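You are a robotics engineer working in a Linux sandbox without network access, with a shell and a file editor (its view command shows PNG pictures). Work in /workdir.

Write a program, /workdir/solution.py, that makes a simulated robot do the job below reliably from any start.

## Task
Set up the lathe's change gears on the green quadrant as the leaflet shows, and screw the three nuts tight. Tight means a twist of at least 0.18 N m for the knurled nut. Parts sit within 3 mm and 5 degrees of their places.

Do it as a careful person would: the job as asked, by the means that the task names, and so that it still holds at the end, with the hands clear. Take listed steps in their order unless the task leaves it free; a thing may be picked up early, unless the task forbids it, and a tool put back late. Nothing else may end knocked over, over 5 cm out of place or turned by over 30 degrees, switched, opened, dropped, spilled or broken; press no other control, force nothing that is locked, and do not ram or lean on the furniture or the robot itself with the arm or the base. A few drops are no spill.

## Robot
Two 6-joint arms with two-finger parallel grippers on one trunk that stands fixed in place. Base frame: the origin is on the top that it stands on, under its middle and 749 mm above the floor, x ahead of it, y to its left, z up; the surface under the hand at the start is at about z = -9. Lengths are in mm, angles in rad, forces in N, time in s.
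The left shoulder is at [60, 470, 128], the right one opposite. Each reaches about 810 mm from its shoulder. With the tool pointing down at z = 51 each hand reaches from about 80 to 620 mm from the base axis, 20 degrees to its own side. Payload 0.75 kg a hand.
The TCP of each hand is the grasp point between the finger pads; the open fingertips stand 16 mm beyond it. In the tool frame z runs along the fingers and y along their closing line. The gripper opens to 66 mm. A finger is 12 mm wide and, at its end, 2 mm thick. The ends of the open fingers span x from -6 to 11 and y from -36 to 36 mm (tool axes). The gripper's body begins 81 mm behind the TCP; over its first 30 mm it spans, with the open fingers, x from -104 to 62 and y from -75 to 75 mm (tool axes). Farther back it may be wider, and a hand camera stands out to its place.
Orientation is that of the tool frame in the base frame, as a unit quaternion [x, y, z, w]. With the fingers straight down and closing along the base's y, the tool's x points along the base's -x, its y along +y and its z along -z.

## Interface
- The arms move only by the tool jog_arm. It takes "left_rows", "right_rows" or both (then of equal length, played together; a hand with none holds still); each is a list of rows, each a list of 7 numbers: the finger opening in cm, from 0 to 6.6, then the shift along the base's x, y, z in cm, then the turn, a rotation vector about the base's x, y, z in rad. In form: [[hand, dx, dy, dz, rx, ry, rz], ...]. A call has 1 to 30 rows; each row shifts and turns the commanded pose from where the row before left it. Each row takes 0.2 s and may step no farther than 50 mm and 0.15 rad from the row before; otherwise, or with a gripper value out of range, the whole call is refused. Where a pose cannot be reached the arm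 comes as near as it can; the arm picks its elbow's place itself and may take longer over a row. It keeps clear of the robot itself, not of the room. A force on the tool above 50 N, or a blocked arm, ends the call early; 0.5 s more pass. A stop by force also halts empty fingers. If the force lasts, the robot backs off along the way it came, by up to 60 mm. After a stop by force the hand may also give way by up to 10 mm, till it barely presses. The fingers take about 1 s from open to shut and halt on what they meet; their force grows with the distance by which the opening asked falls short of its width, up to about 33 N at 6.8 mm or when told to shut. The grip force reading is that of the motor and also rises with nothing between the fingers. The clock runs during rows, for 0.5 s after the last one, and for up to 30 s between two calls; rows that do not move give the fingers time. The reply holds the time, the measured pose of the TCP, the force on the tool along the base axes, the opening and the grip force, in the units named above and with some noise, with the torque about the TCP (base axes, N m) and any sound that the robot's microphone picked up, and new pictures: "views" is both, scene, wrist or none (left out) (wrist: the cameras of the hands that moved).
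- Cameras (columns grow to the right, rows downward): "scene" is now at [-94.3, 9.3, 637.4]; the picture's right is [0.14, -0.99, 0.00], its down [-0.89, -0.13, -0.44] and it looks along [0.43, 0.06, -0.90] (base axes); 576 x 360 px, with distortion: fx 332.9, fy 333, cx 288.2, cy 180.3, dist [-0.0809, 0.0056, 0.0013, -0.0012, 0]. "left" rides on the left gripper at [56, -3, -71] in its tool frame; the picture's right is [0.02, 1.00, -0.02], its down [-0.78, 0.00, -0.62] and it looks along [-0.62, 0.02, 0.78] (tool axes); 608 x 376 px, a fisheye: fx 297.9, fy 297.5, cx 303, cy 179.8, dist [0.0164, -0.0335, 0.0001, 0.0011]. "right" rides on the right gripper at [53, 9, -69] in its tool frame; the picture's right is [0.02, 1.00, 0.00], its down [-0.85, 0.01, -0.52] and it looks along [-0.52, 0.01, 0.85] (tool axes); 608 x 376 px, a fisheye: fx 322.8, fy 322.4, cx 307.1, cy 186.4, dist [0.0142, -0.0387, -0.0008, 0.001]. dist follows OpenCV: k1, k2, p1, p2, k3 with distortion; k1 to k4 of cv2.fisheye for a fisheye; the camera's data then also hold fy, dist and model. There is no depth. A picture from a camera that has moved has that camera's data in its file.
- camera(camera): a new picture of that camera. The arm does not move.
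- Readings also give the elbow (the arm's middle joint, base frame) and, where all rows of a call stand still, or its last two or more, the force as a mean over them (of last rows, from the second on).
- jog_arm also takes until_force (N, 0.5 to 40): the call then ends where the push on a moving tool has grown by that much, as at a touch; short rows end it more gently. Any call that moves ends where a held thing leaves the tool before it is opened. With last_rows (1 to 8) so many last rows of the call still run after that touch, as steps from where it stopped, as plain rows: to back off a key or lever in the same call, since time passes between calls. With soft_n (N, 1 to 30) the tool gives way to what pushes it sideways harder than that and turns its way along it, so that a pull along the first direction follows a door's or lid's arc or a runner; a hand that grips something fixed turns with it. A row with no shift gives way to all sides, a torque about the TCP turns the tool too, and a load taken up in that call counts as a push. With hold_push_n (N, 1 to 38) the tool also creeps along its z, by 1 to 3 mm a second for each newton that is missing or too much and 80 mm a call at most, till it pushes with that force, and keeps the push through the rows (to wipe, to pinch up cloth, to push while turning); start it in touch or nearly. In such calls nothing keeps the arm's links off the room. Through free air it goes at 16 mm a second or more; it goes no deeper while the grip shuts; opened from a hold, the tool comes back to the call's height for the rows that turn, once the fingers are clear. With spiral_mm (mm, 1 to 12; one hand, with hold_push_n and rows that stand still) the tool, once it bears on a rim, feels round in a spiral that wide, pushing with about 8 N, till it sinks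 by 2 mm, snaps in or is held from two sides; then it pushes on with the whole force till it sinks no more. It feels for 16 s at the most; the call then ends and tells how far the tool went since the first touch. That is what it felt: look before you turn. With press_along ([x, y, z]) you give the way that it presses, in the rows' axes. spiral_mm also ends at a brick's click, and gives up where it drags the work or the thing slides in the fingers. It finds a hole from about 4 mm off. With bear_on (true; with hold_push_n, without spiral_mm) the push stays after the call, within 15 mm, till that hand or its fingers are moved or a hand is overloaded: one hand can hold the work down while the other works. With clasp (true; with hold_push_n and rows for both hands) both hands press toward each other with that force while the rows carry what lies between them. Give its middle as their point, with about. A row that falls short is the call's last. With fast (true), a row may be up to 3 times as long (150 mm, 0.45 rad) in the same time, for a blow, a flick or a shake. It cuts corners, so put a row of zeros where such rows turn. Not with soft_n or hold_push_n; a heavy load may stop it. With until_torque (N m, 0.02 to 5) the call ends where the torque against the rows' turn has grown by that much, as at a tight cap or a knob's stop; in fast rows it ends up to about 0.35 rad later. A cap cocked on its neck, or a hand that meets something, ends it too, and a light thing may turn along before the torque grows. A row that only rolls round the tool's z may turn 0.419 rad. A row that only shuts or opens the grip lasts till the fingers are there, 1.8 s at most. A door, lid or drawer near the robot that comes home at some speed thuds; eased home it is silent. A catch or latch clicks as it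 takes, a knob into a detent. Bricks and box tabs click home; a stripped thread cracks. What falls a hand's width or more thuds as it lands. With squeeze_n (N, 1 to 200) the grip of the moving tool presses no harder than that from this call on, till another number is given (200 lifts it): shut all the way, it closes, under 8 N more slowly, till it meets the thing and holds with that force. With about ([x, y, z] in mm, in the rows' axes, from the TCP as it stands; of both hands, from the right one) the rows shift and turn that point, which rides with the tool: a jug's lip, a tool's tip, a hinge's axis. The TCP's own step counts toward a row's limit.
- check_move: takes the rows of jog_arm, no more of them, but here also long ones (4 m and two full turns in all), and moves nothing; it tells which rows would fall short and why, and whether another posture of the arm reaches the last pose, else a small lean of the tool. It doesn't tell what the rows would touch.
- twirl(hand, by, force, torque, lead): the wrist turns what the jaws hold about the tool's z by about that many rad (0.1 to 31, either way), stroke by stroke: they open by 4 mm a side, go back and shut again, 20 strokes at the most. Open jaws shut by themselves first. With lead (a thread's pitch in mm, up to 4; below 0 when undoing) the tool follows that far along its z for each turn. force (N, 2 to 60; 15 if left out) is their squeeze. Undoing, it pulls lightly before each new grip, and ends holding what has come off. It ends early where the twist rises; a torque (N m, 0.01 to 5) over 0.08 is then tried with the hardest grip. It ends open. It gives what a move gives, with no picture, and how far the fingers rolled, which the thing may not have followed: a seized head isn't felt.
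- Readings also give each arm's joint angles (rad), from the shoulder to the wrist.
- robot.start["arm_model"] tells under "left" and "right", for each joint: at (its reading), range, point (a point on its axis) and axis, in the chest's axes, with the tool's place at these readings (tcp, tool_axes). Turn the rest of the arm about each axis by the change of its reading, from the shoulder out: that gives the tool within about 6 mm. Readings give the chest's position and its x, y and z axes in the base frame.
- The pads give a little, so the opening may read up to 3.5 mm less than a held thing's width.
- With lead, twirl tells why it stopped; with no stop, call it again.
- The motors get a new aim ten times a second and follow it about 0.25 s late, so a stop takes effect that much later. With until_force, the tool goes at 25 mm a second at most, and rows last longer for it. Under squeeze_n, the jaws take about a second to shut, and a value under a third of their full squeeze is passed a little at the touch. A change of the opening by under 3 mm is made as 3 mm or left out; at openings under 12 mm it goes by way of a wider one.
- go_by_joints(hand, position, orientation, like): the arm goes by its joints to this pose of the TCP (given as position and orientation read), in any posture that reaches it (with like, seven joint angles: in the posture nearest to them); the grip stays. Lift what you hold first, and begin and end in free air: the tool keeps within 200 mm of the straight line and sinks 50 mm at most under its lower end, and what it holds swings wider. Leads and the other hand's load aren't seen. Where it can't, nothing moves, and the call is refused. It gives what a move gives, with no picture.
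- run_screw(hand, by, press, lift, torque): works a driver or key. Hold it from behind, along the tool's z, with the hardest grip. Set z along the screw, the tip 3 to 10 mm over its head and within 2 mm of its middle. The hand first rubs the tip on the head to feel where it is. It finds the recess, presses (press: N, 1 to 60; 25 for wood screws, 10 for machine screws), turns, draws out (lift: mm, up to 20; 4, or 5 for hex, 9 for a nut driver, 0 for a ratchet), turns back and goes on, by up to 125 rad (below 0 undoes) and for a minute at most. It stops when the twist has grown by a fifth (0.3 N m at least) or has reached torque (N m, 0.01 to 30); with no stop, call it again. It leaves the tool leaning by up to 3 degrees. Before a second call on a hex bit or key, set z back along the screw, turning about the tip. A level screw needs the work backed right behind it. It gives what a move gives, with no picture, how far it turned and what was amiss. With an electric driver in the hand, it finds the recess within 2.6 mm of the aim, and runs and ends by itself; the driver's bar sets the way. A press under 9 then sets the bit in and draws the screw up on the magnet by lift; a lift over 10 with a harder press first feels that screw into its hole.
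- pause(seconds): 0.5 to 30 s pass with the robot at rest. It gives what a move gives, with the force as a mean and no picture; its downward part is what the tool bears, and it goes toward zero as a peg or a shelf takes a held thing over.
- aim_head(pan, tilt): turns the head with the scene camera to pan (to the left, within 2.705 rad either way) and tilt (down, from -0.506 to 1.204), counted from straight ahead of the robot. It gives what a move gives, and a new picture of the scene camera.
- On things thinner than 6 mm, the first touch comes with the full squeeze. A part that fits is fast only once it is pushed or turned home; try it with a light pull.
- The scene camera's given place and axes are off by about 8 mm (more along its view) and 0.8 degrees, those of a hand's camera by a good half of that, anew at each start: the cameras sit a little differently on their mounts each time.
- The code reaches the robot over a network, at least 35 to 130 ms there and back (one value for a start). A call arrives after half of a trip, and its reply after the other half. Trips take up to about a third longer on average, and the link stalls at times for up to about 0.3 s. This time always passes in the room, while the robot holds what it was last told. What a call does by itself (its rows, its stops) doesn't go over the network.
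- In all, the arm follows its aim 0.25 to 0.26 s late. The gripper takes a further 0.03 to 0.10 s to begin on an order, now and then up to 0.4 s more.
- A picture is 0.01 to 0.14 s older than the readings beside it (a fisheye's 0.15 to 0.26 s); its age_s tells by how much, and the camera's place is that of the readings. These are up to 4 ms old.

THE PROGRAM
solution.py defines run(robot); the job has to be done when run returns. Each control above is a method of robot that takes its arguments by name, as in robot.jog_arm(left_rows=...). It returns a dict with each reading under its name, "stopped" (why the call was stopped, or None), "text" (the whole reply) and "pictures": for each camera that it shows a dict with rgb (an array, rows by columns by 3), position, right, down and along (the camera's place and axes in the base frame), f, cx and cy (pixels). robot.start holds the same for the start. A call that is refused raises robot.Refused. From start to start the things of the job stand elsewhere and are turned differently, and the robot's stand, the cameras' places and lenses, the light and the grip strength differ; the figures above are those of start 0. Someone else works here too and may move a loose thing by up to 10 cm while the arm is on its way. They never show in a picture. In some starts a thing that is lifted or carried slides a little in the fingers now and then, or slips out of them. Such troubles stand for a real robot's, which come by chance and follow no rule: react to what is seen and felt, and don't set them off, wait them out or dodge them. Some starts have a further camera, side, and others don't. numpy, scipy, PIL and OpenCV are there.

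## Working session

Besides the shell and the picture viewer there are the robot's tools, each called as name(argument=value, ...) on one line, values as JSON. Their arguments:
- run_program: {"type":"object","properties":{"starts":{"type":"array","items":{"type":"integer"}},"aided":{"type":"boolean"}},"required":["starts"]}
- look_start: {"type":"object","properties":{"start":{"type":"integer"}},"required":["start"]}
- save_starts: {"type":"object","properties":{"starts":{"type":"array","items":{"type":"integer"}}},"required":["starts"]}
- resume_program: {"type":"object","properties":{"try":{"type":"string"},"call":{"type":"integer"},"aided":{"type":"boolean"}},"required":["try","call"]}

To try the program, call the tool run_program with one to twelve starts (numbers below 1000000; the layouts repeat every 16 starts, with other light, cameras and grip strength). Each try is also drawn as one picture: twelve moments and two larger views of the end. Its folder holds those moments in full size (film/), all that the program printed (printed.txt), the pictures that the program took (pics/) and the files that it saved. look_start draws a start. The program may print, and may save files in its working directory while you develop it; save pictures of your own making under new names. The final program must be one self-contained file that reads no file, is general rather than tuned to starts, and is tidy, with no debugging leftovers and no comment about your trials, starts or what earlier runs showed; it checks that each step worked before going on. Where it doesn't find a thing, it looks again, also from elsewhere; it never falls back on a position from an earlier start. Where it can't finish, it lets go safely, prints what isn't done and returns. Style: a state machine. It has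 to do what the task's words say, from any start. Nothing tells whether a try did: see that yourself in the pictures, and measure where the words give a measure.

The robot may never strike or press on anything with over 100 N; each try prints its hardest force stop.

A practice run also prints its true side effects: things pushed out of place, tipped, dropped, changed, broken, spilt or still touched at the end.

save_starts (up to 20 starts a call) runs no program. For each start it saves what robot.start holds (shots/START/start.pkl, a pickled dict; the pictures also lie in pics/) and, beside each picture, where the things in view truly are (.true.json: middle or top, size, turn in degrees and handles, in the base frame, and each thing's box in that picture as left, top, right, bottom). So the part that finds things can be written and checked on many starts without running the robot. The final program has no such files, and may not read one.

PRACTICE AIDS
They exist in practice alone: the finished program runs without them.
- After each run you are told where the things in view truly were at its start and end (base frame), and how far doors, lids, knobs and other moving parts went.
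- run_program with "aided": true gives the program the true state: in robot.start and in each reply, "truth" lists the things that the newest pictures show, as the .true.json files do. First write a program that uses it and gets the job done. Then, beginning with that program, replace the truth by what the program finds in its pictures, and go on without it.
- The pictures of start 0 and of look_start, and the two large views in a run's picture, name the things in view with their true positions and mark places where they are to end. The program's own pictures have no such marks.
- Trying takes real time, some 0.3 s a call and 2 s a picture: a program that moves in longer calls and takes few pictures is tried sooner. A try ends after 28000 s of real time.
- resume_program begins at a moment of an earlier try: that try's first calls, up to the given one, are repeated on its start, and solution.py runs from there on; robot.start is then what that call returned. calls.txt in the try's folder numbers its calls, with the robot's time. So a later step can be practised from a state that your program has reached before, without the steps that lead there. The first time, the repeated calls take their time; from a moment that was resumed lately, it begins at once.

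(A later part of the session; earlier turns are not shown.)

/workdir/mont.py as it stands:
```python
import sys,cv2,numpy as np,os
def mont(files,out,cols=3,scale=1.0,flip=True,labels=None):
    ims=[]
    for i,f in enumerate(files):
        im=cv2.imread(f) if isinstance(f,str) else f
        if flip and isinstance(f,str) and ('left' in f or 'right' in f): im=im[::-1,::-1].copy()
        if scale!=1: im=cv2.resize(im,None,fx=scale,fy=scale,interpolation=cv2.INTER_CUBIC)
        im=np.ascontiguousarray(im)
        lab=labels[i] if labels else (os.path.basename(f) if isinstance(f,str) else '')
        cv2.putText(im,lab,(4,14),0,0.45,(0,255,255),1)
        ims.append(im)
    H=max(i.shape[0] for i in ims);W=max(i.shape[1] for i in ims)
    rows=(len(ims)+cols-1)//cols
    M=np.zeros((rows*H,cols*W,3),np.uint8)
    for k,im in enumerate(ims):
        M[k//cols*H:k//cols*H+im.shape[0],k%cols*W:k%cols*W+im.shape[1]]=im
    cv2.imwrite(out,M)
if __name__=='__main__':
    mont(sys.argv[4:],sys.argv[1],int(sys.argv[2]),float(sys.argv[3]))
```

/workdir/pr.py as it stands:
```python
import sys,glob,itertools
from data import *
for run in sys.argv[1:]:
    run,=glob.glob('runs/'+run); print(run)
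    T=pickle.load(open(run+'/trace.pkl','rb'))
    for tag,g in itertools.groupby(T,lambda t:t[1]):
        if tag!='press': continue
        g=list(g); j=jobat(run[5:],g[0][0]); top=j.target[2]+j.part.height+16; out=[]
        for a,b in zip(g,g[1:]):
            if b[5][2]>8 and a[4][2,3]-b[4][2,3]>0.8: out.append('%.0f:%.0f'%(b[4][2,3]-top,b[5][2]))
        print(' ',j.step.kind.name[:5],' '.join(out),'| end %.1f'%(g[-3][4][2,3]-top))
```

```bash
cd /workdir; free -m; cat /sys/fs/cgroup/memory.max /sys/fs/cgroup/memory.peak /sys/fs/cgroup/memory.events 2>/dev/null; df -h /workdir | tail -1; du -sh runs; ls runs/034*; for d in runs/034*; do echo "== $d"; tail -n 4 $d/log.txt | cut -c1-250; echo; done; ps aux | head -20
```

```text
               total        used        free      shared  buff/cache   available
Mem:            3984         365        3596          13         253        3619
Swap:              0           0           0
/dev/vda        252G  3.8G   78G   5% /
2.1G	runs
runs/034_start1:
cal.pkl
log.txt
pics
printed.txt
solution.py

runs/034_start12:
cal.pkl
log.txt
pics
printed.txt
solution.py

runs/034_start13:
cal.pkl
log.txt
pics
printed.txt
solution.py

runs/034_start3:
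cal.pkl
log.txt
pics
printed.txt
solution.py

runs/034_start4:
cal.pkl
calls.txt
film
film.png
log.txt
pics
printed.txt
solution.py

runs/034_start5:
cal.pkl
calls.txt
film
film.png
log.txt
pics
printed.txt
solution.py

runs/034_start7:
cal.pkl
log.txt
pics
printed.txt
solution.py

runs/034_start8:
cal.pkl
log.txt
pics
printed.txt
solution.py
== runs/034_start1
  stroke [0.9 0.9 1. ] [0.2 0.2 3.9] [0.32, 0.38, 0.41, 0.34, 0.36, 0.33]
1222 press   pressed 1.3 [-0.6  0.4] [-1.6 -2.7  9.4]
1246 inspect   after sure 0.50 [-0.4  0.2  0.3]
1248 survey == nut on the middle stud

== runs/034_start12
1129 screw   stroke [-0.6  0.4 -4.8] [-2.2 -0.2  5.1] []
  stroke [-0.1 -0.7  0.9] [-0.5 -1.3  5.4] []
  stroke [-0.1 -1.   2.3] [-4.1  1.3  1.4] []
  stroke [-0.2 -0.7  1.4] [-0.1 -4.4  2.2] []

== runs/034_start13
  stroke [0.4 0.8 3.3] [0.4 4.  0. ] []
  stroke [0.5 0.4 2.1] [0.5 1.  0. ] []
  stroke [0.7 0.1 0.7] [1.2 1.  6.7] []
  stroke [0.9 0.5 2. ] [ 0.6 -0.5  3.5] []

== runs/034_start3
1143 screw   stroke [-1.2  0.1 -4.4] [1.9 0.1 7.2] []
  stroke [-1.2 -0.2  1.5] [ 2.7 -1.4  5.8] []
  stroke [-1.  -0.7  1.6] [-0.3  0.9  1.2] []
  stroke [-0.9 -0.6  1.6] [-1.3  4.5  9.3] []

== runs/034_start4
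  far [ 172.9 -177.4] unlike 12.8 nu0:0.84
  far [-37.8 -70.5] unlike 14.6 None
  far [600.8 309.3] unlike 14.0 None
  far [76. 68.] unlike 21.2 ti0:0.79

== runs/034_start5
689 search   far [65.3 92.5] unlike 2.3 st0:0.97
694 approach   seen left sure 0.95 [-0.1 -0.3  0.1]
698 grasp   shut w -0.9 sure 0.89 [-0.1  0.4 -0.1]
708 carry   hover sure 0.87 [ 0.2 -0.1 -1.1] stretch 408

== runs/034_start7
  stroke [ 0.6 -1.1  0.9] [-3.7  2.7  7. ] []
  stroke [-0.4 -0.9  0.6] [-0.8  3.6  6.7] []
  stroke [ 0.2 -1.   1.8] [-4.   6.4  5.6] []
  stroke [-0.2 -0.9  1.6] [-2.2  3.2  6.7] []

== runs/034_start8
  stroke [-0.7 -0.5  1.4] [ 0.5 -0.1  6.3] []
  stroke [ 0.2 -0.7  1. ] [0.1 1.9 7.5] []
  stroke [-0.4 -0.5  0.6] [-0.4 -2.1  8.5] []
  stroke [-1.  -0.5  0.9] [0.8 0.7 0.6] []

USER       PID %CPU %MEM    VSZ   RSS TTY      STAT START   TIME COMMAND
root         1  0.4  0.3  65628 13680 ?        S<Ll 13:40   1:41 /process_api --firecracker-init --addr 0.0.0.0:2024 --max-ws-buffer-size 32768 --block-local-connections --log-vsock-port 5002 --control-vsock-port 5001 --listen-vsock-port 2024 --tcp-readiness-only --auth-required
root         2  0.0  0.0      0     0 ?        S    13:40   0:00 [kthreadd]
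root         3  0.0  0.0      0     0 ?        S    13:40   0:00 [pool_workqueue_release]
root         4  0.0  0.0      0     0 ?        I<   13:40   0:00 [kworker/R-rcu_gp]
root         5  0.0  0.0      0     0 ?        I<   13:40   0:00 [kworker/R-sync_wq]
root         6  0.0  0.0      0     0 ?        I<   13:40   0:00 [kworker/R-kvfree_rcu_reclaim]
root         7  0.0  0.0      0     0 ?        I<   13:40   0:00 [kworker/R-slub_flushwq]
root         8  0.0  0.0      0     0 ?        I<   13:40   0:00 [kworker/R-netns]
root        10  0.0  0.0      0     0 ?        I<   13:40   0:00 [kworker/0:0H-kblockd]
root        13  0.0  0.0      0     0 ?        I<   13:40   0:00 [kworker/R-mm_percpu_wq]
root        14  0.0  0.0      0     0 ?        S    13:40   0:00 [ksoftirqd/0]
root        15  0.0  0.0      0     0 ?        I    13:40   0:02 [rcu_preempt]
root        16  0.0  0.0      0     0 ?        S    13:40   0:00 [rcu_exp_par_gp_kthread_worker/0]
root        17  0.0  0.0      0     0 ?        S    13:40   0:00 [rcu_exp_gp_kthread_worker]
root        18  0.0  0.0      0     0 ?        S    13:40   0:00 [migration/0]
root        19  0.0  0.0      0     0 ?        I<   13:40   0:00 [kworker/R-vmap_drain]
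root        20  0.0  0.0      0     0 ?        I<   13:40   0:00 [kworker/R-vmap_drain_helpers]
root        21  0.0  0.0      0     0 ?        S    13:40   0:00 [cpuhp/0]
root        22  0.0  0.0      0     0 ?        S    13:40   0:00 [cpuhp/1]
```

```bash
cd /workdir; dmesg 2>/dev/null | grep -iE "oom|killed" | tail -20; for d in runs/034*; do echo "== $d"; cat $d/printed.txt | head -5; grep -E "Setback|put|wigg|stalled|Not done|HEARD" $d/log.txt | cut -c1-200; ls -la --time-style=full-iso $d/log.txt; done; cat runs/034_start4/log.txt | cut -c1-200
```

```text
== runs/034_start1
  wiggled 1.4 [-0.7 -0.3] [0.8 2.7 8.1]
240 set_down   put [130.3  57.2] 1.3 [0.1 4.4 5.2]
  wiggled 5.5 [-0.5  1.6] [ 0.1 -5.  18.2]
898 set_down   put [ 328.9 -229.5] -0.7 [-0.6 -0.6  7. ]
-rw-r--r-- 1 agent agent 5363 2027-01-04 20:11:36.651233329 +0000 runs/034_start1/log.txt
== runs/034_start12
numpy/_core/fromnumeric.py:3860: RuntimeWarning: Mean of empty slice.
  return _methods._mean(a, axis=axis, dtype=dtype,
numpy/_core/_methods.py:136: RuntimeWarning: invalid value encountered in divide
  ret = um.true_divide(
numpy/lib/_function_base_impl.py:571: RuntimeWarning: Mean of empty slice.
243 set_down   put [356.4 103.5] 2.2 [ 1.  -1.1  7.7]
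Setback in grasp: the left arm was stopped: stopped in row 7 (left hand): the held thing left the tool; the commanded pose is now the measured one
481 set_down   put [329.2 102.3] -0.5 [ 0.9 -0.6  8.3]
  wiggled 17.1 [ 0.4 -0.2] [-0.8  2.2 15.9]
  wiggled 1.5 [ 0.6 -1.5] [ 0.4 -0.3 10.3]
897 set_down   put [147.1 -90.5] 0.5 [0.  0.5 7.2]
Setback in grasp: the right arm was stopped: stopped in row 10 (right hand): the held thing left the tool; the commanded pose is now the measured one
-rw-r--r-- 1 agent agent 6412 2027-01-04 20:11:04.555232156 +0000 runs/034_start12/log.txt
== runs/034_start13
numpy/_core/fromnumeric.py:3860: RuntimeWarning: Mean of empty slice.
  return _methods._mean(a, axis=axis, dtype=dtype,
numpy/_core/_methods.py:136: RuntimeWarning: invalid value encountered in divide
  ret = um.true_divide(
numpy/lib/_function_base_impl.py:571: RuntimeWarning: Mean of empty slice.
-rw-r--r-- 1 agent agent 4762 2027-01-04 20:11:19.439232700 +0000 runs/034_start13/log.txt
== runs/034_start3
numpy/_core/fromnumeric.py:3860: RuntimeWarning: Mean of empty slice.
  return _methods._mean(a, axis=axis, dtype=dtype,
numpy/_core/_methods.py:136: RuntimeWarning: invalid value encountered in divide
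  ret = um.true_divide(
numpy/lib/_function_base_impl.py:571: RuntimeWarning: Mean of empty slice.
147 grasp Setback in grasp: the fingers did not shut on the bush
Setback in approach: the bush is no longer there
Setback in approach: the bush is no longer there
Setback in grasp: the left arm was stopped: stopped in row 7 (left hand): the held thing left the tool; the commanded pose is now the measured one
516 press   stalled 6.6
  stalled 6.3
Setback in press: the left arm was stopped: stopped in row 27 (left hand): the force on the tool passed its limit at 53 N (the readings are from after the stop); the commanded pose is now the measured
607 set_down   put [384.3 135.3] 2.9 [-0.7  0.3  8.5]
908 set_down   put [159.7  29.2] -2.2 [0.2 0.5 1.8]
Setback in grasp: the left arm was stopped: stopped in row 7 (left hand): the held thing left the tool; the commanded pose is now the measured one
  wiggled -0.3 [-0.5 -0.6] [ 1.7 -0.8  8.5]
-rw-r--r-- 1 agent agent 6803 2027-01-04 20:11:24.871232898 +0000 runs/034_start3/log.txt
== runs/034_start4
numpy/_core/fromnumeric.py:3860: RuntimeWarning: Mean of empty slice.
  return _methods._mean(a, axis=axis, dtype=dtype,
numpy/_core/_methods.py:136: RuntimeWarning: invalid value encountered in divide
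  ret = um.true_divide(
numpy/lib/_function_base_impl.py:571: RuntimeWarning: Mean of empty slice.
236 set_down   put [145.3  87.8] 0.6 [-1.5  0.1  6.5]
Setback in search: attempt to get argmax of an empty sequence
Setback in search: attempt to get argmax of an empty sequence
Setback in search: attempt to get argmax of an empty sequence
-rw-r--r-- 1 agent agent 6413 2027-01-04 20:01:03.391210184 +0000 runs/034_start4/log.txt
== runs/034_start5
152 grasp Setback in grasp: the fingers did not shut on the bush
174 grasp Setback in grasp: the fingers did not shut on the bush
198 grasp Setback in grasp: the fingers did not shut on the bush
Setback in approach: the bush is no longer there
237 grasp Setback in grasp: the fingers did not shut on the bush
260 grasp Setback in grasp: the fingers did not shut on the bush
284 grasp Setback in grasp: the fingers did not shut on the bush
Setback in approach: the bush is no longer there
389 grasp Setback in grasp: the fingers did not shut on the bush
Setback in approach: the bush is no longer there
425 grasp Setback in grasp: the fingers did not shut on the bush
447 grasp Setback in grasp: the fingers did not shut on the bush
468 grasp Setback in grasp: the fingers did not shut on the bush
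574 set_down   put [129.6 -14.7] -0.2 [ 1.8 -1.2  9.1]
-rw-r--r-- 1 agent agent 5427 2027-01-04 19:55:26.299197863 +0000 runs/034_start5/log.txt
== runs/034_start7
310 set_down   put [192.7 -27.8] 0.8 [-0.1 -1.   7.3]
508 press   stalled 7.9
666 set_down   put [132.3 -12.9] 0.7 [-1.1 -5.3  6. ]
-rw-r--r-- 1 agent agent 5143 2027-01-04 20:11:02.075232065 +0000 runs/034_start7/log.txt
== runs/034_start8
Setback in grasp: the left arm was stopped: stopped in row 10 (left hand): the held thing left the tool; the commanded pose is now the measured one
258 set_down   put [132.9   2.5] 0.4 [ 1.  -1.3  5.9]
Setback in grasp: the right arm was stopped: stopped in row 8 (right hand): the held thing left the tool; the commanded pose is now the measured one
401 set_down   put [147.9 -27.6] 6.0 [1.1 2.5 5.6]
-rw-r--r-- 1 agent agent 6012 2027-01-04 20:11:34.711233258 +0000 runs/034_start8/log.txt
0 prepare 5 calibrate   agreed [129 135 105 146 101  73  69  91  98 151 130 116  78  86  66  79  46  61  65 134] bench -0.2
  quadrant [202.8 -47.3  29.5] -1.543 0.980
72 survey == bush on the first stud
73 search   far [239.3 162.3] unlike 1.6 bu0:0.74 nu0:0.45
76 approach   seen left sure 0.86 [ 0.  -0.1  0.2]
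80 grasp   shut w -1.4 sure 0.53 [-0.   0.2 -0.1]
92 carry   hover sure 0.44 [ 0.3  0.5 -0.6] stretch 497
97 thread   lowered 0.2 [-0.1  0.1] [ 0.  -2.1  6.9]
141 inspect   after sure 0.42 [0.1 0.  0. ]
143 survey == bush on the middle stud
146 search   far [315.   91.1] unlike 1.5 bu0:0.70 nu0:0.44
149 approach   seen left sure 0.75 [ 0.3 -0.1  0.2]
153 grasp   shut w -1.2 sure 0.66 [ 0.7  0.1 -1. ]
166 carry   hover sure 0.56 [0.1 0.1 0.8] stretch 537
171 thread   lowered 0.3 [-0.4  0.4] [-0.4  0.9  9. ]
214 inspect   after sure 0.45 [ 0.2 -0.5 -0. ]
216 survey == bush on the last stud
219 search   far [182.8 262.6] unlike 1.5 bu0:0.58 co0:0.32 nu0:0.45 bu2:0.28 bu3:0.52
222 approach   seen left sure 0.82 [0.6 0.3 0. ]
226 grasp   shut w -1.4 sure 0.55 [ 0.4  0.3 -0.5]
236 set_down   put [145.3  87.8] 0.6 [-1.5  0.1  6.5]
257 survey == bush on the last stud
262 search   far [143.6  87.2] unlike 2.0 bu0:0.81
266 approach   seen right sure 0.84 [-0.3  1.2  0.4]
273 grasp   shut w -1.4 sure 0.62 [ 0.8  0.3 -1.1]
283 carry   hover sure 0.49 [ 0.5 -0.  -1. ] stretch 408
289 thread   lowered 1.6 [ 0.4 -0.3] [-1.2 -1.6  9.5]
328 inspect   after sure 0.58 [0.2 0.3 0. ]
330 survey == iron gear on the middle stud
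333 search   far [ 78.4 253.5] unlike 1.0 None
  far [350.9 269.5] unlike 4.7 ny0:0.62
  far [ 317.  -159.6] unlike 6.3 fi0:0.78
  far [290.7 -19.6] unlike 8.7 br0:0.96
  far [  44.6 -261.2] unlike 9.7 st0:0.97
  far [ 77.5 -94.7] unlike 11.4 co0:0.85
  far [ 225.9 -290.6] unlike 11.8 co0:0.79
  far [594.7 446.7] unlike 11.9 None
  far [ 172.8 -177.9] unlike 12.5 nu0:0.82
  far [166.4 322.6] unlike 12.3 nu0:0.79
  far [-37.8 -71.1] unlike 14.5 None
  far [600.6 309.4] unlike 14.1 None
  far [524.9 424.5] unlike 15.3 None
  far [ 586.7 -588.5] unlike 16.4 None
  far [76. 68.] unlike 21.2 ti0:0.86
Traceback (most recent call last):
  File "/workdir/gears.py", line 1266, in run
    state = getattr(self, state.value)()
  File "/workdir/gears.py", line 1422, in search
    for spot in [*spots, *Overview(shot, self.bench).spots(self.quadrant)]:
                          ~~~~~~~~~~~~~~~~~~~~~~~~~~~~~~~~^^^^^^^^^^^^^^^
  File "/workdir/gears.py", line 1079, in spots
    usable = (np.abs(points[..., :2] - (270, 0)) < (360, 600)).all(-1) & (self.top() > self.large(quadrant))
                                                                          ~~~~~~~~^^
  File "/workdir/gears.py", line 1061, in top
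    cells = np.argwhere(patches == 1 + sizes[1:, cv2.CC_STAT_AREA].argmax())[:, ::-1]
                                       ~~~~~~~~~~~~~~~~~~~~~~~~~~~~~~~~~~^^
ValueError: attempt to get argmax of an empty sequence

Setback in search: attempt to get argmax of an empty sequence
431 recover
432 survey == iron gear on the middle stud
436 search   far [ 78.3 253.6] unlike 1.1 None
  far [350.9 269.6] unlike 4.6 ny0:0.64
  far [ 317.  -159.7] unlike 6.2 co0:0.49 fi0:0.72
  far [290.6 -19.6] unlike 8.7 br0:0.98
  far [  44.8 -260.9] unlike 9.7 st0:0.95
  far [ 77.5 -94.7] unlike 11.4 co0:0.93
  far [592.5 446.6] unlike 11.9 None
  far [ 226.1 -290.8] unlike 11.9 co0:0.78
  far [ 172.5 -177.7] unlike 12.5 nu0:0.83
  far [166.4 322.8] unlike 12.3 nu0:0.83 nu2:0.54
Traceback (most recent call last):
  File "/workdir/gears.py", line 1266, in run
    state = getattr(self, state.value)()
  File "/workdir/gears.py", line 1422, in search
    for spot in [*spots, *Overview(shot, self.bench).spots(self.quadrant)]:
                          ~~~~~~~~~~~~~~~~~~~~~~~~~~~~~~~~^^^^^^^^^^^^^^^
  File "/workdir/gears.py", line 1079, in spots
    usable = (np.abs(points[..., :2] - (270, 0)) < (360, 600)).all(-1) & (self.top() > self.large(quadrant))
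                                                                          ~~~~~~~~^^
  File "/workdir/gears.py", line 1061, in top
    cells = np.argwhere(patches == 1 + sizes[1:, cv2.CC_STAT_AREA].argmax())[:, ::-1]
                                       ~~~~~~~~~~~~~~~~~~~~~~~~~~~~~~~~~~^^
ValueError: attempt to get argmax of an empty sequence

Setback in search: attempt to get argmax of an empty sequence
488 recover
489 survey == iron gear on the middle stud
495 search   far [ 78.3 253.5] unlike 1.0 None
  far [351.  269.7] unlike 4.6 ny0:0.74
  far [ 317.  -159.6] unlike 6.3 co0:0.50 fi0:0.79
  far [290.7 -19.6] unlike 8.6 br0:0.99
  far [  45. -261.] unlike 9.8 st0:0.95
  far [596.2 445.4] unlike 10.1 None
  far [ 77.5 -94.9] unlike 11.5 co0:0.91
  far [ 225.9 -290.6] unlike 11.8 co0:0.78
  far [ 172.9 -177.3] unlike 12.7 nu0:0.83
  far [166.4 322.8] unlike 12.3 nu0:0.81
  far [-37.9 -70.6] unlike 14.6 None
Traceback (most recent call last):
  File "/workdir/gears.py", line 1266, in run
    state = getattr(self, state.value)()
  File "/workdir/gears.py", line 1422, in search
    for spot in [*spots, *Overview(shot, self.bench).spots(self.quadrant)]:
                          ~~~~~~~~~~~~~~~~~~~~~~~~~~~~~~~~^^^^^^^^^^^^^^^
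  File "/workdir/gears.py", line 1079, in spots
    usable = (np.abs(points[..., :2] - (270, 0)) < (360, 600)).all(-1) & (self.top() > self.large(quadrant))
                                                                          ~~~~~~~~^^
  File "/workdir/gears.py", line 1061, in top
    cells = np.argwhere(patches == 1 + sizes[1:, cv2.CC_STAT_AREA].argmax())[:, ::-1]
                                       ~~~~~~~~~~~~~~~~~~~~~~~~~~~~~~~~~~^^
ValueError: attempt to get argmax of an empty sequence

Setback in search: attempt to get argmax of an empty sequence
556 recover
557 survey == iron gear on the middle stud
560 search   far [ 78.2 253.6] unlike 1.1 None
  far [351.1 269.7] unlike 4.7 ny0:0.65
  far [ 317.1 -159.7] unlike 6.3 fi0:0.86
  far [290.6 -19.7] unlike 8.7 br0:0.97
  far [  44.9 -261.2] unlike 9.8 st0:0.90
  far [ 77.5 -94.9] unlike 11.5 co0:0.92
  far [ 225.9 -290.6] unlike 11.8 co0:0.78
  far [559.5 431.3] unlike 12.6 None
  far [166.4 323. ] unlike 12.3 nu0:0.75 nu2:0.48 nu3:0.47
  far [ 172.9 -177.4] unlike 12.8 nu0:0.84
  far [-37.8 -70.5] unlike 14.6 None
  far [600.8 309.3] unlike 14.0 None
  far [76. 68.] unlike 21.2 ti0:0.79
```

```bash
cd /workdir; cat runs/034_start5/log.txt | cut -c1-160 | sed -n 1,75p; ls runs/034_start5/pics | grep png | sed -n 20,60p | tr '\n' ' '
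```

```text
0 prepare 6 calibrate   agreed [ 73 110  53  93  72  60  47  56  82  80 148 135  86  70  44  32  27  44  49 124] bench 0.2
  quadrant [296.2  99.7  28.3] -1.618 0.935
73 survey == bush on the first stud
74 search   far [229.5 199.3] unlike 1.3 bu0:0.62 co0:0.50 nu0:0.44
78 approach   seen left sure 0.77 [ 0.6  0.1 -0.1]
82 grasp   shut w -1.4 sure 0.58 [ 0.5  0.5 -1.1]
93 carry   hover sure 0.68 [-0.1 -0.2 -0. ] stretch 408
100 thread   lowered 1.1 [-0.4 -0.3] [1.3 0.2 8.2]
139 inspect   after sure 0.44 [-0.1  0.2  0. ]
141 survey == bush on the middle stud
144 search   far [112.9 216. ] unlike 1.9 bu0:0.49 co0:0.34 nu0:0.54 bu2:0.32 bu3:0.60
148 approach   seen left sure 0.42 [ 0.6 -0.4  0.1]
152 grasp Setback in grasp: the fingers did not shut on the bush
160 recover
163 survey == bush on the middle stud
167 search   far [260.9 349.2] unlike 1.1 bu0:0.49 co0:0.28 nu0:0.45 bu3:0.55
170 approach   seen left sure 0.39 [ 0.5 -0.7  0.2]
174 grasp Setback in grasp: the fingers did not shut on the bush
183 recover
186 survey == bush on the middle stud
189 search   far [114.2 216.6] unlike 1.9 bu0:0.42 co0:0.36 nu0:0.36 st0:0.22 bu2:0.26 bu3:0.50
193 approach   seen left sure 0.36 [ 0.9  0.7 -0.3]
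198 grasp Setback in grasp: the fingers did not shut on the bush
207 recover
210 survey == bush on the middle stud
214 search   far [261.1 349.9] unlike 0.9 bu0:0.46 nu0:0.49 bu3:0.68
217 approach   seen left sure 0.33 [-0.5 -2.  -0.1]
Setback in approach: the bush is no longer there
222 recover
224 survey == bush on the middle stud
228 search   far [113.9 216.8] unlike 1.9 bu0:0.37 co0:0.40 nu0:0.51 bu3:0.59
232 approach   seen left sure 0.42 [ 0.7 -0.4  0.1]
237 grasp Setback in grasp: the fingers did not shut on the bush
245 recover
248 survey == bush on the middle stud
253 search   far [260.7 349.5] unlike 1.1 bu0:0.48 co0:0.33 nu0:0.50 bu3:0.62
256 approach   seen left sure 0.38 [ 0.2 -0.2  0.2]
260 grasp Setback in grasp: the fingers did not shut on the bush
269 recover
272 survey == bush on the middle stud
275 search   far [112.5 216.8] unlike 2.1 bu0:0.42 co0:0.40 nu0:0.45 bu2:0.24 bu3:0.50
279 approach   seen left sure 0.36 [ 1.   0.4 -0.3]
284 grasp Setback in grasp: the fingers did not shut on the bush
292 recover
295 survey == bush on the middle stud
299 search   far [260.3 349.5] unlike 1.2 bu0:0.35 co0:0.33 nu0:0.45 bu3:0.62
302 approach   seen left sure 0.31 [-0.5 -1.6  0.1]
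Setback in approach: the bush is no longer there
307 recover
309 survey == bush on the middle stud
313 search   far [112.6 218. ] unlike 1.8 bu0:0.52 co0:0.30 nu0:0.48 bu3:0.47
318 approach   seen left sure 0.84 [ 0.9  0.1 -0.2]
322 grasp   shut w -1.4 sure 0.68 [ 0.6  0.6 -1.4]
332 carry   hover sure 0.68 [ 0.1 -0.1  0.1] stretch 439
338 thread   lowered 1.5 [-0.6 -0.1] [2.3 0.4 8.3]
375 inspect   after sure 0.32 [ 0.2 -0.1 -0. ]
  after sure 0.57 [ 0.1 -0.3 -0. ]
379 survey == bush on the last stud
382 search   far [260.4 349.5] unlike 1.1 bu0:0.41 co0:0.37 nu0:0.42 bu3:0.59
385 approach   seen left sure 0.41 [1.  0.1 0.3]
389 grasp Setback in grasp: the fingers did not shut on the bush
398 recover
401 survey == bush on the last stud
404 search   far [260.6 350.1] unlike 1.0 bu0:0.58 co0:0.35 nu0:0.48 bu3:0.64
407 approach   seen left sure 0.32 [-0.5 -2.2 -0.1]
Setback in approach: the bush is no longer there
412 recover
414 survey == bush on the last stud
418 search   far [260.7 350. ] unlike 1.0 bu0:0.41 co0:0.50 nu0:0.49 bu3:0.57
421 approach   seen left sure 0.39 [ 0.8 -0.5  0.1]
425 grasp Setback in grasp: the fingers did not shut on the bush
433 recover
436 survey == bush on the last stud
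439 search   far [260.7 351.4] unlike 1.0 bu0:0.45 co0:0.39 nu0:0.48 bu3:0.66
442 approach   seen left sure 0.34 [-0.4 -2.1 -0.2]
069_right.png 073_right.png 076_right.png 080_right.png 083_right.png 087_right.png 092_scene.png 097_left.png 101_left.png 112_left.png 121_left.png 165_left.png 169_scene.png 174_left.png 178_left.png 195_scene.png 198_left.png 202_left.png 219_scene.png 223_left.png 229_left.png 247_scene.png 250_left.png 256_left.png 262_scene.png 266_left.png 272_left.png 289_scene.png 292_left.png 296_left.png 312_scene.png 316_left.png 322_left.png 338_scene.png 341_left.png 346_left.png 353_scene.png 358_left.png 362_left.png 372_left.png 379_left.png 
```

```bash
cd /workdir; cat runs/034_start3/log.txt | cut -c1-160 | sed -n 1,110p
```

```text
0 prepare 6 calibrate   agreed [104  84  84 143  82  69  47  78  68 106 154 122 104 103  53  49  43  54  46 153] bench -2.9
  quadrant [260.6  44.4  25.9] -1.308 0.960
73 survey == bush on the first stud
74 search   far [324.4 164.7] unlike 2.1 bu0:0.87
77 approach   seen left sure 0.75 [0.3 0.6 0.1]
81 grasp   shut w -1.5 sure 0.63 [ 0.6  0.2 -1.3]
90 carry   hover sure 0.65 [ 0.5 -0.  -0. ] stretch 431
96 thread   lowered 0.4 [-0.6 -0.5] [ 0.8  5.2 10.1]
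134 inspect   after sure 0.71 [ 0.1 -0.2 -0.1]
136 survey == bush on the middle stud
139 search   far [239.2 283.8] unlike 2.1 bu0:0.50 co0:0.35 nu0:0.45 bu2:0.30 bu3:0.53
142 approach   seen left sure 0.39 [1.5 0.8 0.3]
147 grasp Setback in grasp: the fingers did not shut on the bush
156 recover
159 survey == bush on the middle stud
163 search   far [154.7 265.7] unlike 2.0 bu0:0.63 co0:0.36 nu0:0.45 bu3:0.55
166 approach   seen left sure 0.01 [-0.  -7.1  0. ]
Setback in approach: the bush is no longer there
170 recover
172 survey == bush on the middle stud
176 search   far [167.2 332.4] unlike 2.2 bu0:0.85
180 approach   seen left sure 0.87 [1.3 0.6 0.6]
185 grasp   shut w -1.3 sure 0.84 [ 0.9  0.1 -1.3]
196 carry   hover sure 0.77 [-0.2 -0.1 -0.1] stretch 471
203 thread   lowered 2.1 [-0.7 -0.6] [-0.7  7.8  6.9]
239 inspect   after sure 0.64 [ 0.6 -0.1 -0. ]
241 survey == bush on the last stud
244 search   far [239.9 284.5] unlike 2.1 bu0:0.52 co0:0.37 nu0:0.46 bu2:0.35 bu3:0.53
247 approach   seen left sure 0.33 [ 1.7 -0.1  0.2]
Setback in approach: the bush is no longer there
252 recover
254 survey == bush on the last stud
258 search   far [240.1 284.3] unlike 2.1 bu0:0.54 co0:0.54 nu0:0.49 bu2:0.33 bu3:0.51
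261 approach   seen left sure 0.82 [ 0.7 -0.2  0.2]
265 grasp   shut w -1.1 sure 0.73 [ 1.1  0.1 -1.7]
Setback in grasp: the left arm was stopped: stopped in row 7 (left hand): the held thing left the tool; the commanded pose is now the measured one
275 recover
278 survey == bush on the last stud
281 search   far [236.  286.9] unlike 2.2 bu0:0.65 nu0:0.48 bu3:0.54
284 approach   seen left sure 0.75 [0.4 0.1 0. ]
288 grasp   shut w -1.1 sure 0.62 [ 1.2  0.1 -1.5]
298 carry   hover sure 0.60 [ 0.4 -0.1  0.5] stretch 510
304 thread   lowered 1.3 [-0.6 -0. ] [0.7 2.6 8.6]
355 inspect   after sure 0.67 [ 0.1  0.1 -0.1]
357 survey == iron gear on the middle stud
360 search   far [-33.2 201.5] unlike 1.4 co0:0.48 ir0:0.72
364 approach   seen left sure 0.75 [ 1.3  1.2 -0.3]
368 grasp   shut w -0.3 sure 0.75 [-0.7 -0.1  0.5]
384 carry   hover sure 0.78 [ 0.  -0.3 -3.1] stretch 471
390 thread   lowered 11.6 [-0.5 -0.2] [ 1.  -0.1 15.4]
418 press   pressed -0.8 [-0.8  0.7] [ 1.4 -3.8 40.6]
444 inspect   after sure 0.84 [-0.2  0.4  0.2]
446 survey == steel gear on the first stud
449 search   far [470.8 585.6] unlike 2.3 None
  far [191.7 -11.1] unlike 1.3 st0:0.96
459 approach   seen left sure 0.90 [0.3 1.3 0.6]
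466 grasp   shut w -0.9 sure 0.81 [ 0.5  0.  -0.3]
482 carry   hover sure 0.89 [-0.1  0.2  6.8] stretch 431
488 thread   lowered 11.3 [-0.3 -0.3] [ 0.3  1.  15.1]
516 press   stalled 6.6
  stalled 6.3
Setback in press: the left arm was stopped: stopped in row 27 (left hand): the force on the tool passed its limit at 53 N (the readings are from after the stop)
550 recover
552 press   pressed -0.9 [-0.9  0.5] [ 1.3 -2.9 43.6]
584 inspect   after sure 0.83 [0.4 0.4 0.3]
586 survey == collar on the last stud
589 search   far [330.6  33.9] unlike 1.9 co0:0.95
592 approach   seen left sure 0.94 [ 0.4 -0.5  0.3]
597 grasp   shut w -1.4 sure 0.85 [-0.2  0.3 -0.4]
607 set_down   put [384.3 135.3] 2.9 [-0.7  0.3  8.5]
626 survey == collar on the last stud
630 search   far [383.9 133.8] unlike 1.9 co0:0.98
633 approach   seen left sure 0.79 [ 0.6 -0.1  0.2]
637 grasp   shut w -1.6 sure 0.48 [-0.5  0.3  0. ]
647 carry   hover sure 0.62 [-0.4 -0.  -0.2] stretch 510
653 thread   lowered 11.8 [-0.8  0.3] [ 2.8 -1.9 14.5]
681 press   pressed -0.5 [ 0.1 -0.4] [-1.1 -0.6 37.9]
710 inspect   after sure 0.56 [-0.1  0.1  0.2]
712 survey == brass gear on the middle stud
715 search   far [231.1 -69.6] unlike 1.4 br0:0.98
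718 approach   seen right sure 0.90 [0.7 0.4 0.2]
722 grasp   shut w -0.6 sure 0.72 [-0.   0.1 -0.6]
735 carry   hover sure 0.71 [-0.2  0.2 -7.6] stretch 552
740 thread   lowered 2.5 [-0.7  0.6] [-1.3 -3.  14.3]
772 press   pressed 0.7 [-1.4  0.3] [-0.9 -5.4 38.1]
800 inspect   after sure 0.92 [-0.3 -0.5  0.5]
802 survey == fibre gear on the last stud
805 search   far [188.4 164.6] unlike 1.2 fi0:0.84
809 approach   seen left sure 0.86 [ 0.6 -0.   0.7]
813 grasp   shut w -0.7 sure 0.83 [ 0.3 -0.2 -0.4]
823 carry   hover sure 0.73 [0.5 0.1 3. ] stretch 510
830 thread   lowered 2.1 [ 0.1 -1.5] [0.2 0.  3.5]
853 press   pressed -0.9 [-0.3  0.9] [ 2.1 -3.9 38.8]
882 inspect   after sure 0.81 [-0.   0.5  0.5]
884 survey == collar on the first stud
887 search   far [413.5 -20.9] unlike 2.2 co0:0.68 co2:0.40
890 approach   seen right sure 0.66 [ 0.1 -0.1  1.1]
894 grasp   shut w -1.4 sure 0.52 [ 0.4  0.4 -0.1]
908 set_down   put [159.7  29.2] -2.2 [0.2 0.5 1.8]
925 survey == collar on the first stud
930 search   far [158.4  29.5] unlike 0.9 co0:0.93
933 approach   seen left sure 0.81 [ 0.1 -0.2 -0.3]
937 grasp   shut w -1.2 sure 0.67 [-0.6  0.2 -0. ]
956 carry   hover sure 0.64 [-0.  -0.1  0. ] stretch 431
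962 thread   lowered 1.7 [-0.5 -0.3] [ 1.4 -1.8  0.7]
985 press   pressed -0.8 [-0.4  0.2] [-1.2  0.8 37.4]
1010 inspect   after sure 0.62 [0.1 0.4 0.1]
1012 survey == tie bar on the middle stud
1015 search   far [ 98. 118.] unlike 0.2 ti0:0.91
1019 approach   seen left sure 0.57 [ 0.6 -0.  -0.3]
```

```bash
cd /workdir; export OMP_NUM_THREADS=1 OPENBLAS_NUM_THREADS=1; cat t_h.py; cat runs/034_start5/pics/174_left.json | head -c 900; echo; ls runs/034_start4/pics | grep png | sed -n 40,56p | tr '\n' ' '; P=runs/034_start5/pics; python3 mont.py view/a.png 2 1.3 $P/174_left.png $P/178_left.png $P/198_left.png $P/202_left.png
```

```text
from data import *
S=pickle.load(open('set1.pkl','rb')); t0=time.time(); Q={s:load(s)[1] for s in STARTS}; low={}
for t,n,sh,sp,k in S:
    if 'far' not in t: continue
    p=sp.identify(sh,k); sc=Q[int(t.split()[0])]
    if (p and p.kind) is not NAMES.get(n) or (p and p.tilt): print('scene',t,p and (p.kind.name,p.tilt,p.sure))
    hs=Overview(sh,sc.bench).spots(sc.quadrant); h=min(hs,key=lambda h:length(h.place-sp.place),default=None); p=h and h.identify(sh,k)
    if (p and p.kind) is not NAMES.get(n) or (p and p.tilt): print('hand',t,h and '%.0f'%length(h.place-sp.place),p and (p.kind.name,p.tilt,p.sure))
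print(time.time()-t0)
{"position": [103.7, 225.9, 213.9], "right": [0.6277, 0.7744, 0.0794], "down": [0.7429, -0.6264, 0.2357], "along": [0.2323, -0.089, -0.9685], "f": 283.6, "cx": 308.8, "cy": 194.5, "fy": 283.2, "dist": [0.05, -0.0304, -0.0005, 0.0009], "model": "fisheye", "age_s": 0.227}
253_left.png 257_left.png 267_left.png 296_scene.png 300_left.png 308_right.png 318_right.png 325_right.png 368_right.png 371_scene.png 376_left.png 380_left.png 385_right.png 388_right.png 391_right.png 395_right.png 398_right.png 
```

View /workdir/view/a.png

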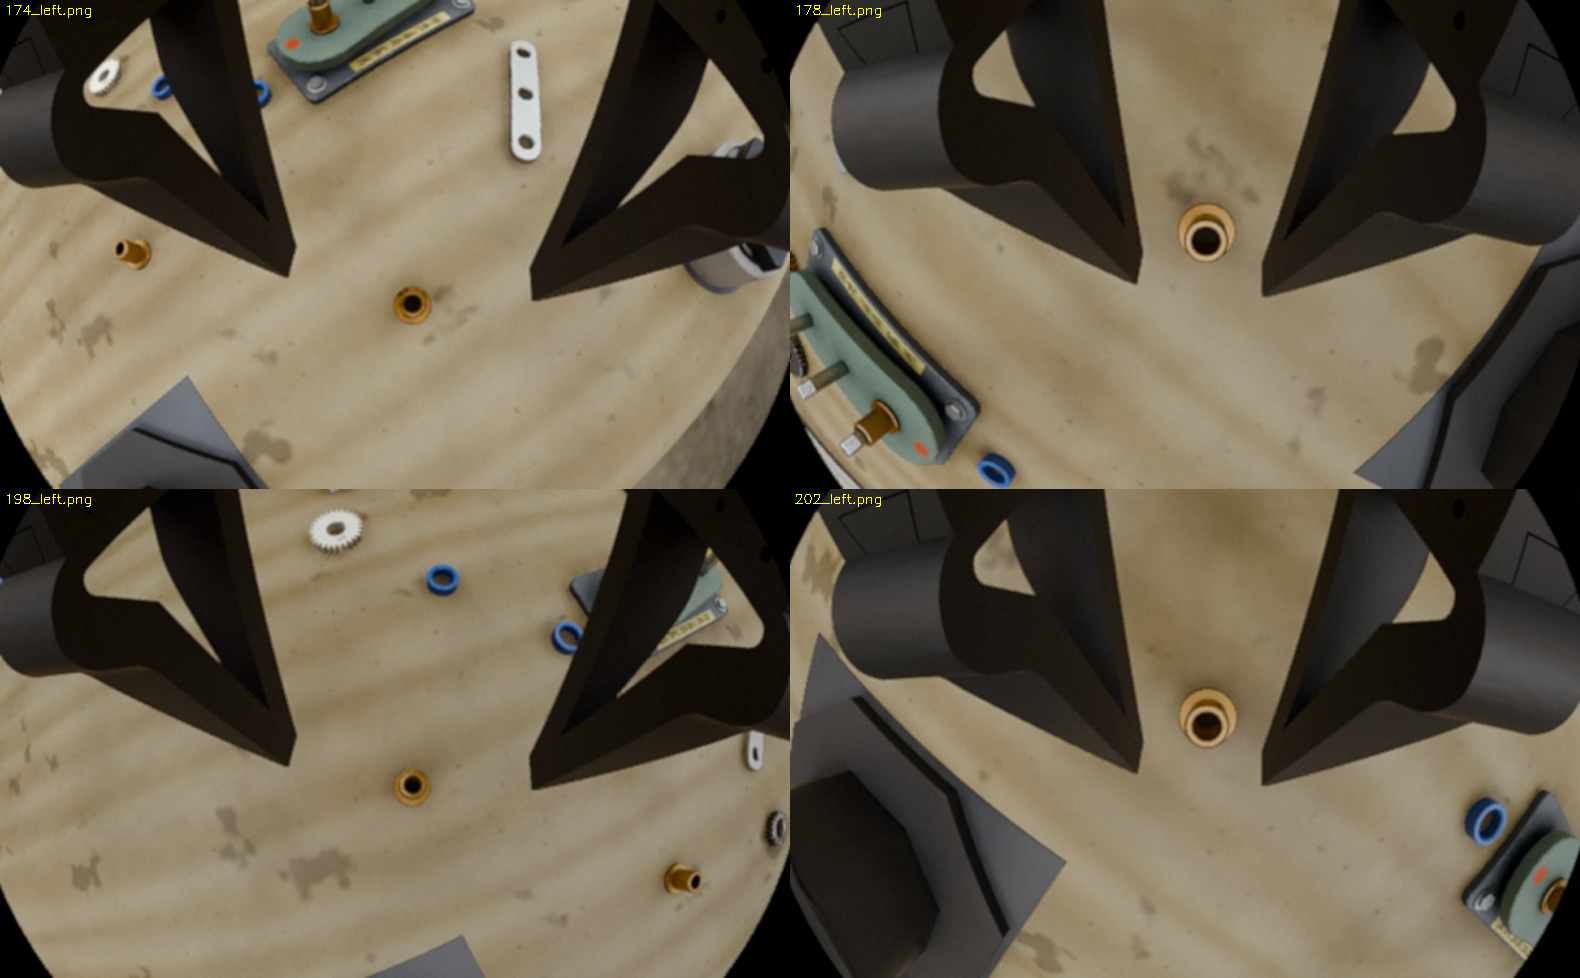

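```bash
cd /workdir; export OMP_NUM_THREADS=1 OPENBLAS_NUM_THREADS=1; P=runs/034_start4/pics; cat $P/376_left.json; python3 - <<'E'
import cv2
a=cv2.imread('runs/034_start4/pics/376_left.png'); b=cv2.resize(a[70:210,230:390],None,fx=5,fy=5,interpolation=cv2.INTER_CUBIC)
import numpy as np
o=np.zeros((700,800+608,3),np.uint8); o[:376,:608]=a; o[:,608:]=b; cv2.imwrite('view/a.png',o)
E
```

```text
{"position": [83.0, 271.5, 218.3], "right": [0.9872, 0.1573, 0.0251], "down": [0.1495, -0.9697, 0.1934], "along": [0.0548, -0.1873, -0.9808], "f": 325.6, "cx": 312.7, "cy": 187.9, "fy": 325.2, "dist": [-0.0025, -0.0388, 0.0016, 0.001], "model": "fisheye", "age_s": 0.224}
```

View /workdir/view/a.png

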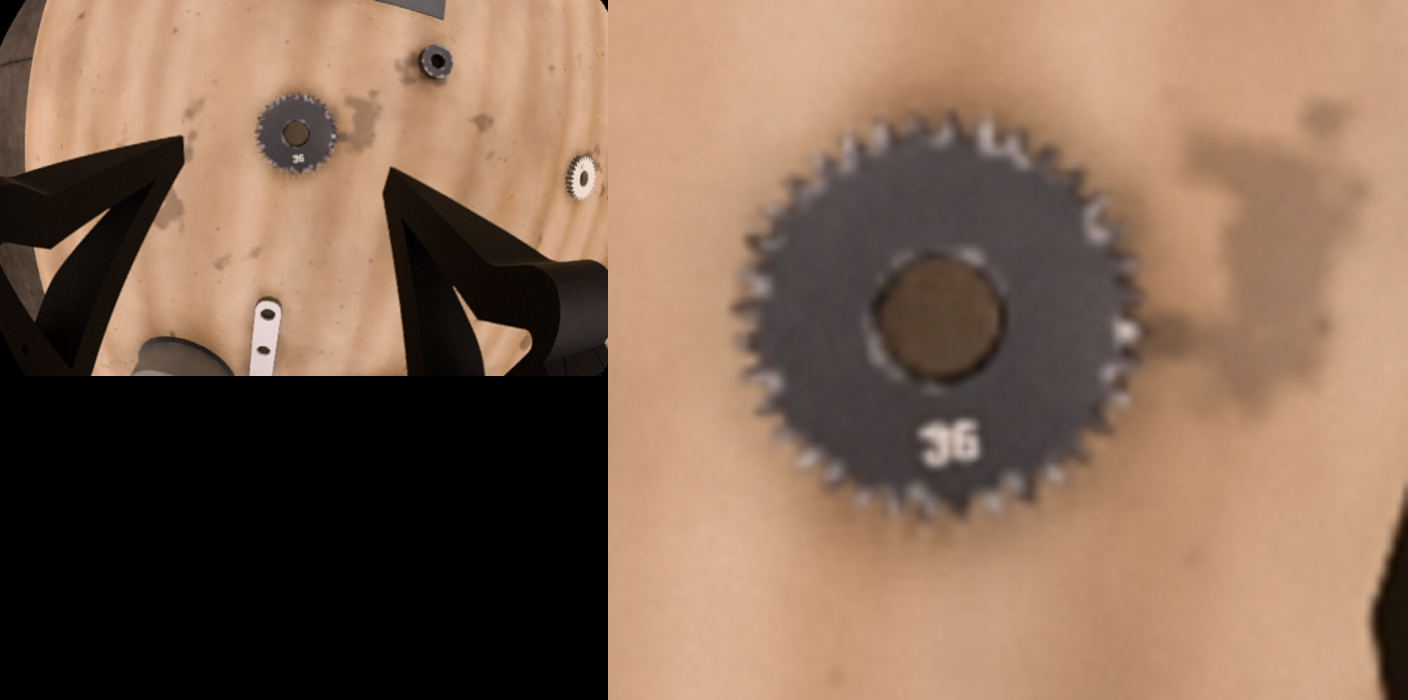

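```bash
cd /workdir; export OMP_NUM_THREADS=1 OPENBLAS_NUM_THREADS=1; python3 pr.py 027_start2 028_start14 028_start8 028_start12 028_start7; for s in 1 7 8 12 13; do echo == $s; grep -E "search|far|pressed|stalled|after|hover|Setb" runs/034_start$s/log.txt | sed -E 's/\[[^]]*\]//g; s/ +/ /g; s/stretch.*//; s/[0-9]+ (search|carry|inspect|press)//; s/: the (left|right) arm was stopped.*//' | tr '\n' ';' | sed 's/far/\nfar/g'; echo; done
```

```text
runs/027_start2
  iron  14:20 12:25 8:25 4:26 -1:26 | end -0.7
  steel 14:23 13:26 8:28 4:29 -0:29 | end -0.5
  colla 14:22 13:27 11:27 7:27 4:28 1:28 -0:33 | end -0.5
  brass  | end -0.7
  fibre  | end -0.5
  colla  | end -1.3
runs/028_start14
  iron  13:20 12:27 8:27 4:28 -1:29 | end -0.5
  steel 13:25 11:30 9:36 -0:30 | end -0.4
  colla 14:20 13:23 9:28 4:28 -1:29 | end -0.7
  brass  | end -0.6
  fibre  | end -1.0
  colla  | end -0.2
runs/028_start8
  iron  12:20 9:20 6:20 2:20 -0:22 | end -0.2
  steel 13:23 11:29 6:30 0:30 | end 0.0
  colla 13:21 11:27 7:27 4:27 1:28 | end -0.2
  brass  | end -0.1
  fibre  | end -0.1
  colla  | end -0.2
runs/028_start12
  iron  16:24 14:28 12:28 7:29 2:34 | end 1.3
  steel 15:21 13:26 11:27 7:28 4:29 0:31 | end 0.4
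  colla 15:18 9:28 5:28 0:29 | end 0.2
runs/028_start7
  iron  14:13 11:23 8:28 5:29 1:29 -1:31 | end -0.8
  steel 13:16 11:23 9:33 6:36 | end 6.0
== 1
 
far unlike 1.2 bu0:0.72; hover sure 0.52 ; after sure 0.58 ; 
far unlike 1.7 bu0:0.66 nu0:0.50 bu3:0.56; hover sure 0.63 ; after sure 0.64 ; 
far unlike 2.6 bu0:0.86; 
far unlike 2.4 bu0:0.86; hover sure 0.52 ; after sure 0.57 ; 
far unlike 0.9 ir0:0.77; hover sure 0.74 ; pressed -0.5 ; after sure 0.73 ; 
far unlike 1.4 st0:0.98; hover sure 0.65 ; pressed 0.3 ; after sure 0.72 ; 
far unlike 1.2 co0:0.89; hover sure 0.40 ; pressed -0.1 ; after sure 0.51 ; 
far unlike 2.2 br0:0.79; hover sure 0.65 ; pressed 0.1 ; after sure 0.91 ; 
far unlike 1.3 co0:0.45 fi0:0.73; hover sure 0.60 ; pressed -0.1 ; after sure 0.80 ; 
far unlike 2.1 co0:0.84; hover sure 0.60 ; pressed -0.6 ; after sure 0.66 ; 
far unlike 0.2 ti0:0.76; 
far unlike 0.2 ti0:0.67; hover sure 0.57 ; after sure 0.65 ; 
far unlike 1.0 nu0:0.75; hover sure 0.56 ; pressed 1.3 ; after sure 0.50 ;
== 7
 
far unlike 1.9 bu0:0.75 nu0:0.46; hover sure 0.64 ; after sure 0.47 ; 
far unlike 1.3 bu0:0.84; hover sure 0.60 ; after sure 0.52 ; 
far unlike 1.6 bu0:0.63 co0:0.40 nu0:0.43; hover sure 0.64 ; after sure 0.52 ; 
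far unlike 0.9 co0:0.48 ir0:0.75; 
far unlike 1.2 co0:0.49 ir0:0.62; hover sure 0.68 ; pressed -0.9 ; after sure 0.79 ; 
far unlike 1.8 st0:0.99; hover sure 0.84 ; stalled 7.9; pressed -1.0 ; after sure 0.77 ; 
far unlike 1.7 co0:0.88; hover sure 0.50 ; pressed -0.7 ; after sure 0.59 ; 
far unlike 2.0 br0:0.98; 
far unlike 1.5 br0:0.97; hover sure 0.81 ; pressed -0.9 ; after sure 0.90 ; 
far unlike 1.0 co0:0.41 fi0:0.67 ir0:0.37; hover sure 0.74 ; pressed -1.1 ; after sure 0.74 ; 
far unlike 2.6 co0:0.81; hover sure 0.56 ; pressed -1.2 ; after sure 0.66 ; 
far unlike 0.2 ti0:0.78; hover sure 0.68 ; after sure 0.73 ; 
far unlike 1.0 nu0:0.73; hover sure 0.41 ;
== 8
 
far unlike 1.3 bu0:0.85; hover sure 0.65 ; after sure 0.54 ; 
far unlike 1.0 bu0:0.58 co0:0.52 nu0:0.49 bu2:0.30 bu3:0.55; hover sure 0.72 ; after sure 0.58 ; 
far unlike 1.1 bu0:0.82;Setback in grasp; 
far unlike 1.1 bu0:0.71 nu0:0.50 bu3:0.55; 
far unlike 1.2 bu0:0.67 co0:0.43 nu0:0.46 bu2:0.37; hover sure 0.55 ; after sure 0.59 ; 
far unlike 1.1 co0:0.46 nu0:0.24 ir0:0.54;Setback in grasp; 
far unlike 1.1 co0:0.46 fi0:0.36 ir0:0.53; hover sure 0.20 ; 
far unlike 1.4 co0:0.47 ir0:0.59; hover sure 0.48 ; pressed -0.1 ; after sure 0.78 ; 
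far unlike 0.9 st0:0.98; hover sure 0.90 ; pressed 0.3 ; after sure 0.78 ; 
far unlike 1.9 co0:0.83; hover sure 0.47 ; pressed -0.2 ; after sure 0.52 ; 
far unlike 2.4 br0:0.73; hover sure 0.70 ; pressed -0.2 ; after sure 0.91 ; 
far unlike 0.7 co0:0.47 fi0:0.77; hover sure 0.65 ; pressed 0.1 ; after sure 0.79 ; 
far unlike 1.5 co0:0.84; hover sure 0.48 ; pressed -0.2 ; after sure 0.59 ; 
far unlike 0.2 ti0:0.74; hover sure 0.55 ; after sure 0.75 ; 
far unlike 1.3 nu0:0.85; hover sure 0.61 ;
== 12
 
far unlike 2.7 bu0:0.84; hover sure 0.52 ; after sure 0.52 ; 
far unlike 2.6 br0:0.98; 
far unlike 2.8 bu0:0.86; hover sure 0.54 ; after sure 0.64 ; 
far unlike 2.6 br0:0.95; 
far unlike 3.0 bu0:0.86; 
far unlike 2.6 br0:0.97; 
far unlike 2.7 bu0:0.85;Setback in grasp; 
far unlike 2.9 br0:0.94; 
far unlike 2.4 bu0:0.86; hover sure 0.63 ; after sure 0.60 ; 
far unlike 0.8 ir0:0.72; hover sure 0.73 ; pressed 1.1 ; after sure 0.74 ; 
far unlike 1.1 st0:0.98; 
far unlike 2.1 st0:0.99; hover sure 0.76 ; pressed -0.2 ; after sure 0.79 ; 
far unlike 1.7 co0:0.71; hover sure 0.53 ; pressed -0.2 ; after sure 0.48 ; 
far unlike 5.9 None; 
far unlike 6.1 ny0:0.61; 
far unlike 7.6 nu0:0.78; 
far unlike 8.0 fi0:0.78; 
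far unlike 8.1 nu0:0.86; 
far unlike 8.9 br0:0.96; hover sure 0.72 ; pressed 0.7 ; after sure 0.90 ; 
far unlike 2.4 co0:0.51 fi0:0.77; hover sure 0.76 ; pressed -0.4 ; after sure 0.79 ; 
far unlike 2.7 co0:0.85; 
far unlike 1.1 co0:0.83; hover sure 0.59 ; pressed -0.2 ; after sure 0.64 ; 
far unlike 0.2 ti0:0.89;Setback in grasp; 
far unlike 0.2 ti0:0.70; hover sure 0.53 ; after sure 0.60 ; 
far unlike 1.6 nu0:0.89; hover sure 0.50 ;
== 13
 
far unlike 1.6 bu0:0.74 co0:0.45 nu0:0.46; hover sure 0.59 ; after sure 0.45 ; 
far unlike 2.4 bu0:0.73 co0:0.48 nu0:0.46; hover sure 0.61 ; after sure 0.47 ; 
far unlike 2.2 bu0:0.58 co0:0.34 nu0:0.48 bu2:0.28 bu3:0.45; hover sure 0.58 ; after sure 0.57 ; 
far unlike 1.1 co0:0.46 ir0:0.71; hover sure 0.74 ; pressed -0.4 ; after sure 0.82 ; 
far unlike 2.2 None; 
far unlike 1.8 None; 
far unlike 0.6 st0:0.95; hover sure 0.80 ; pressed 0.1 ; after sure 0.78 ; 
far unlike 1.1 co0:0.76; hover sure 0.48 ; pressed -0.6 ; after sure 0.73 ; 
far unlike 1.5 br0:0.98; hover sure 0.74 ; pressed -0.4 ; after sure 0.92 ; 
far unlike 1.6 fi0:0.77; hover sure 0.76 ; pressed -0.6 ; after sure 0.77 ; 
far unlike 1.3 co0:0.85; hover sure 0.50 ; pressed -0.7 ; after sure 0.73 ; 
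far unlike 0.2 ti0:0.87; hover sure 0.60 ; after sure 0.72 ; 
far unlike 0.8 nu0:0.88; hover sure 0.60 ;
```

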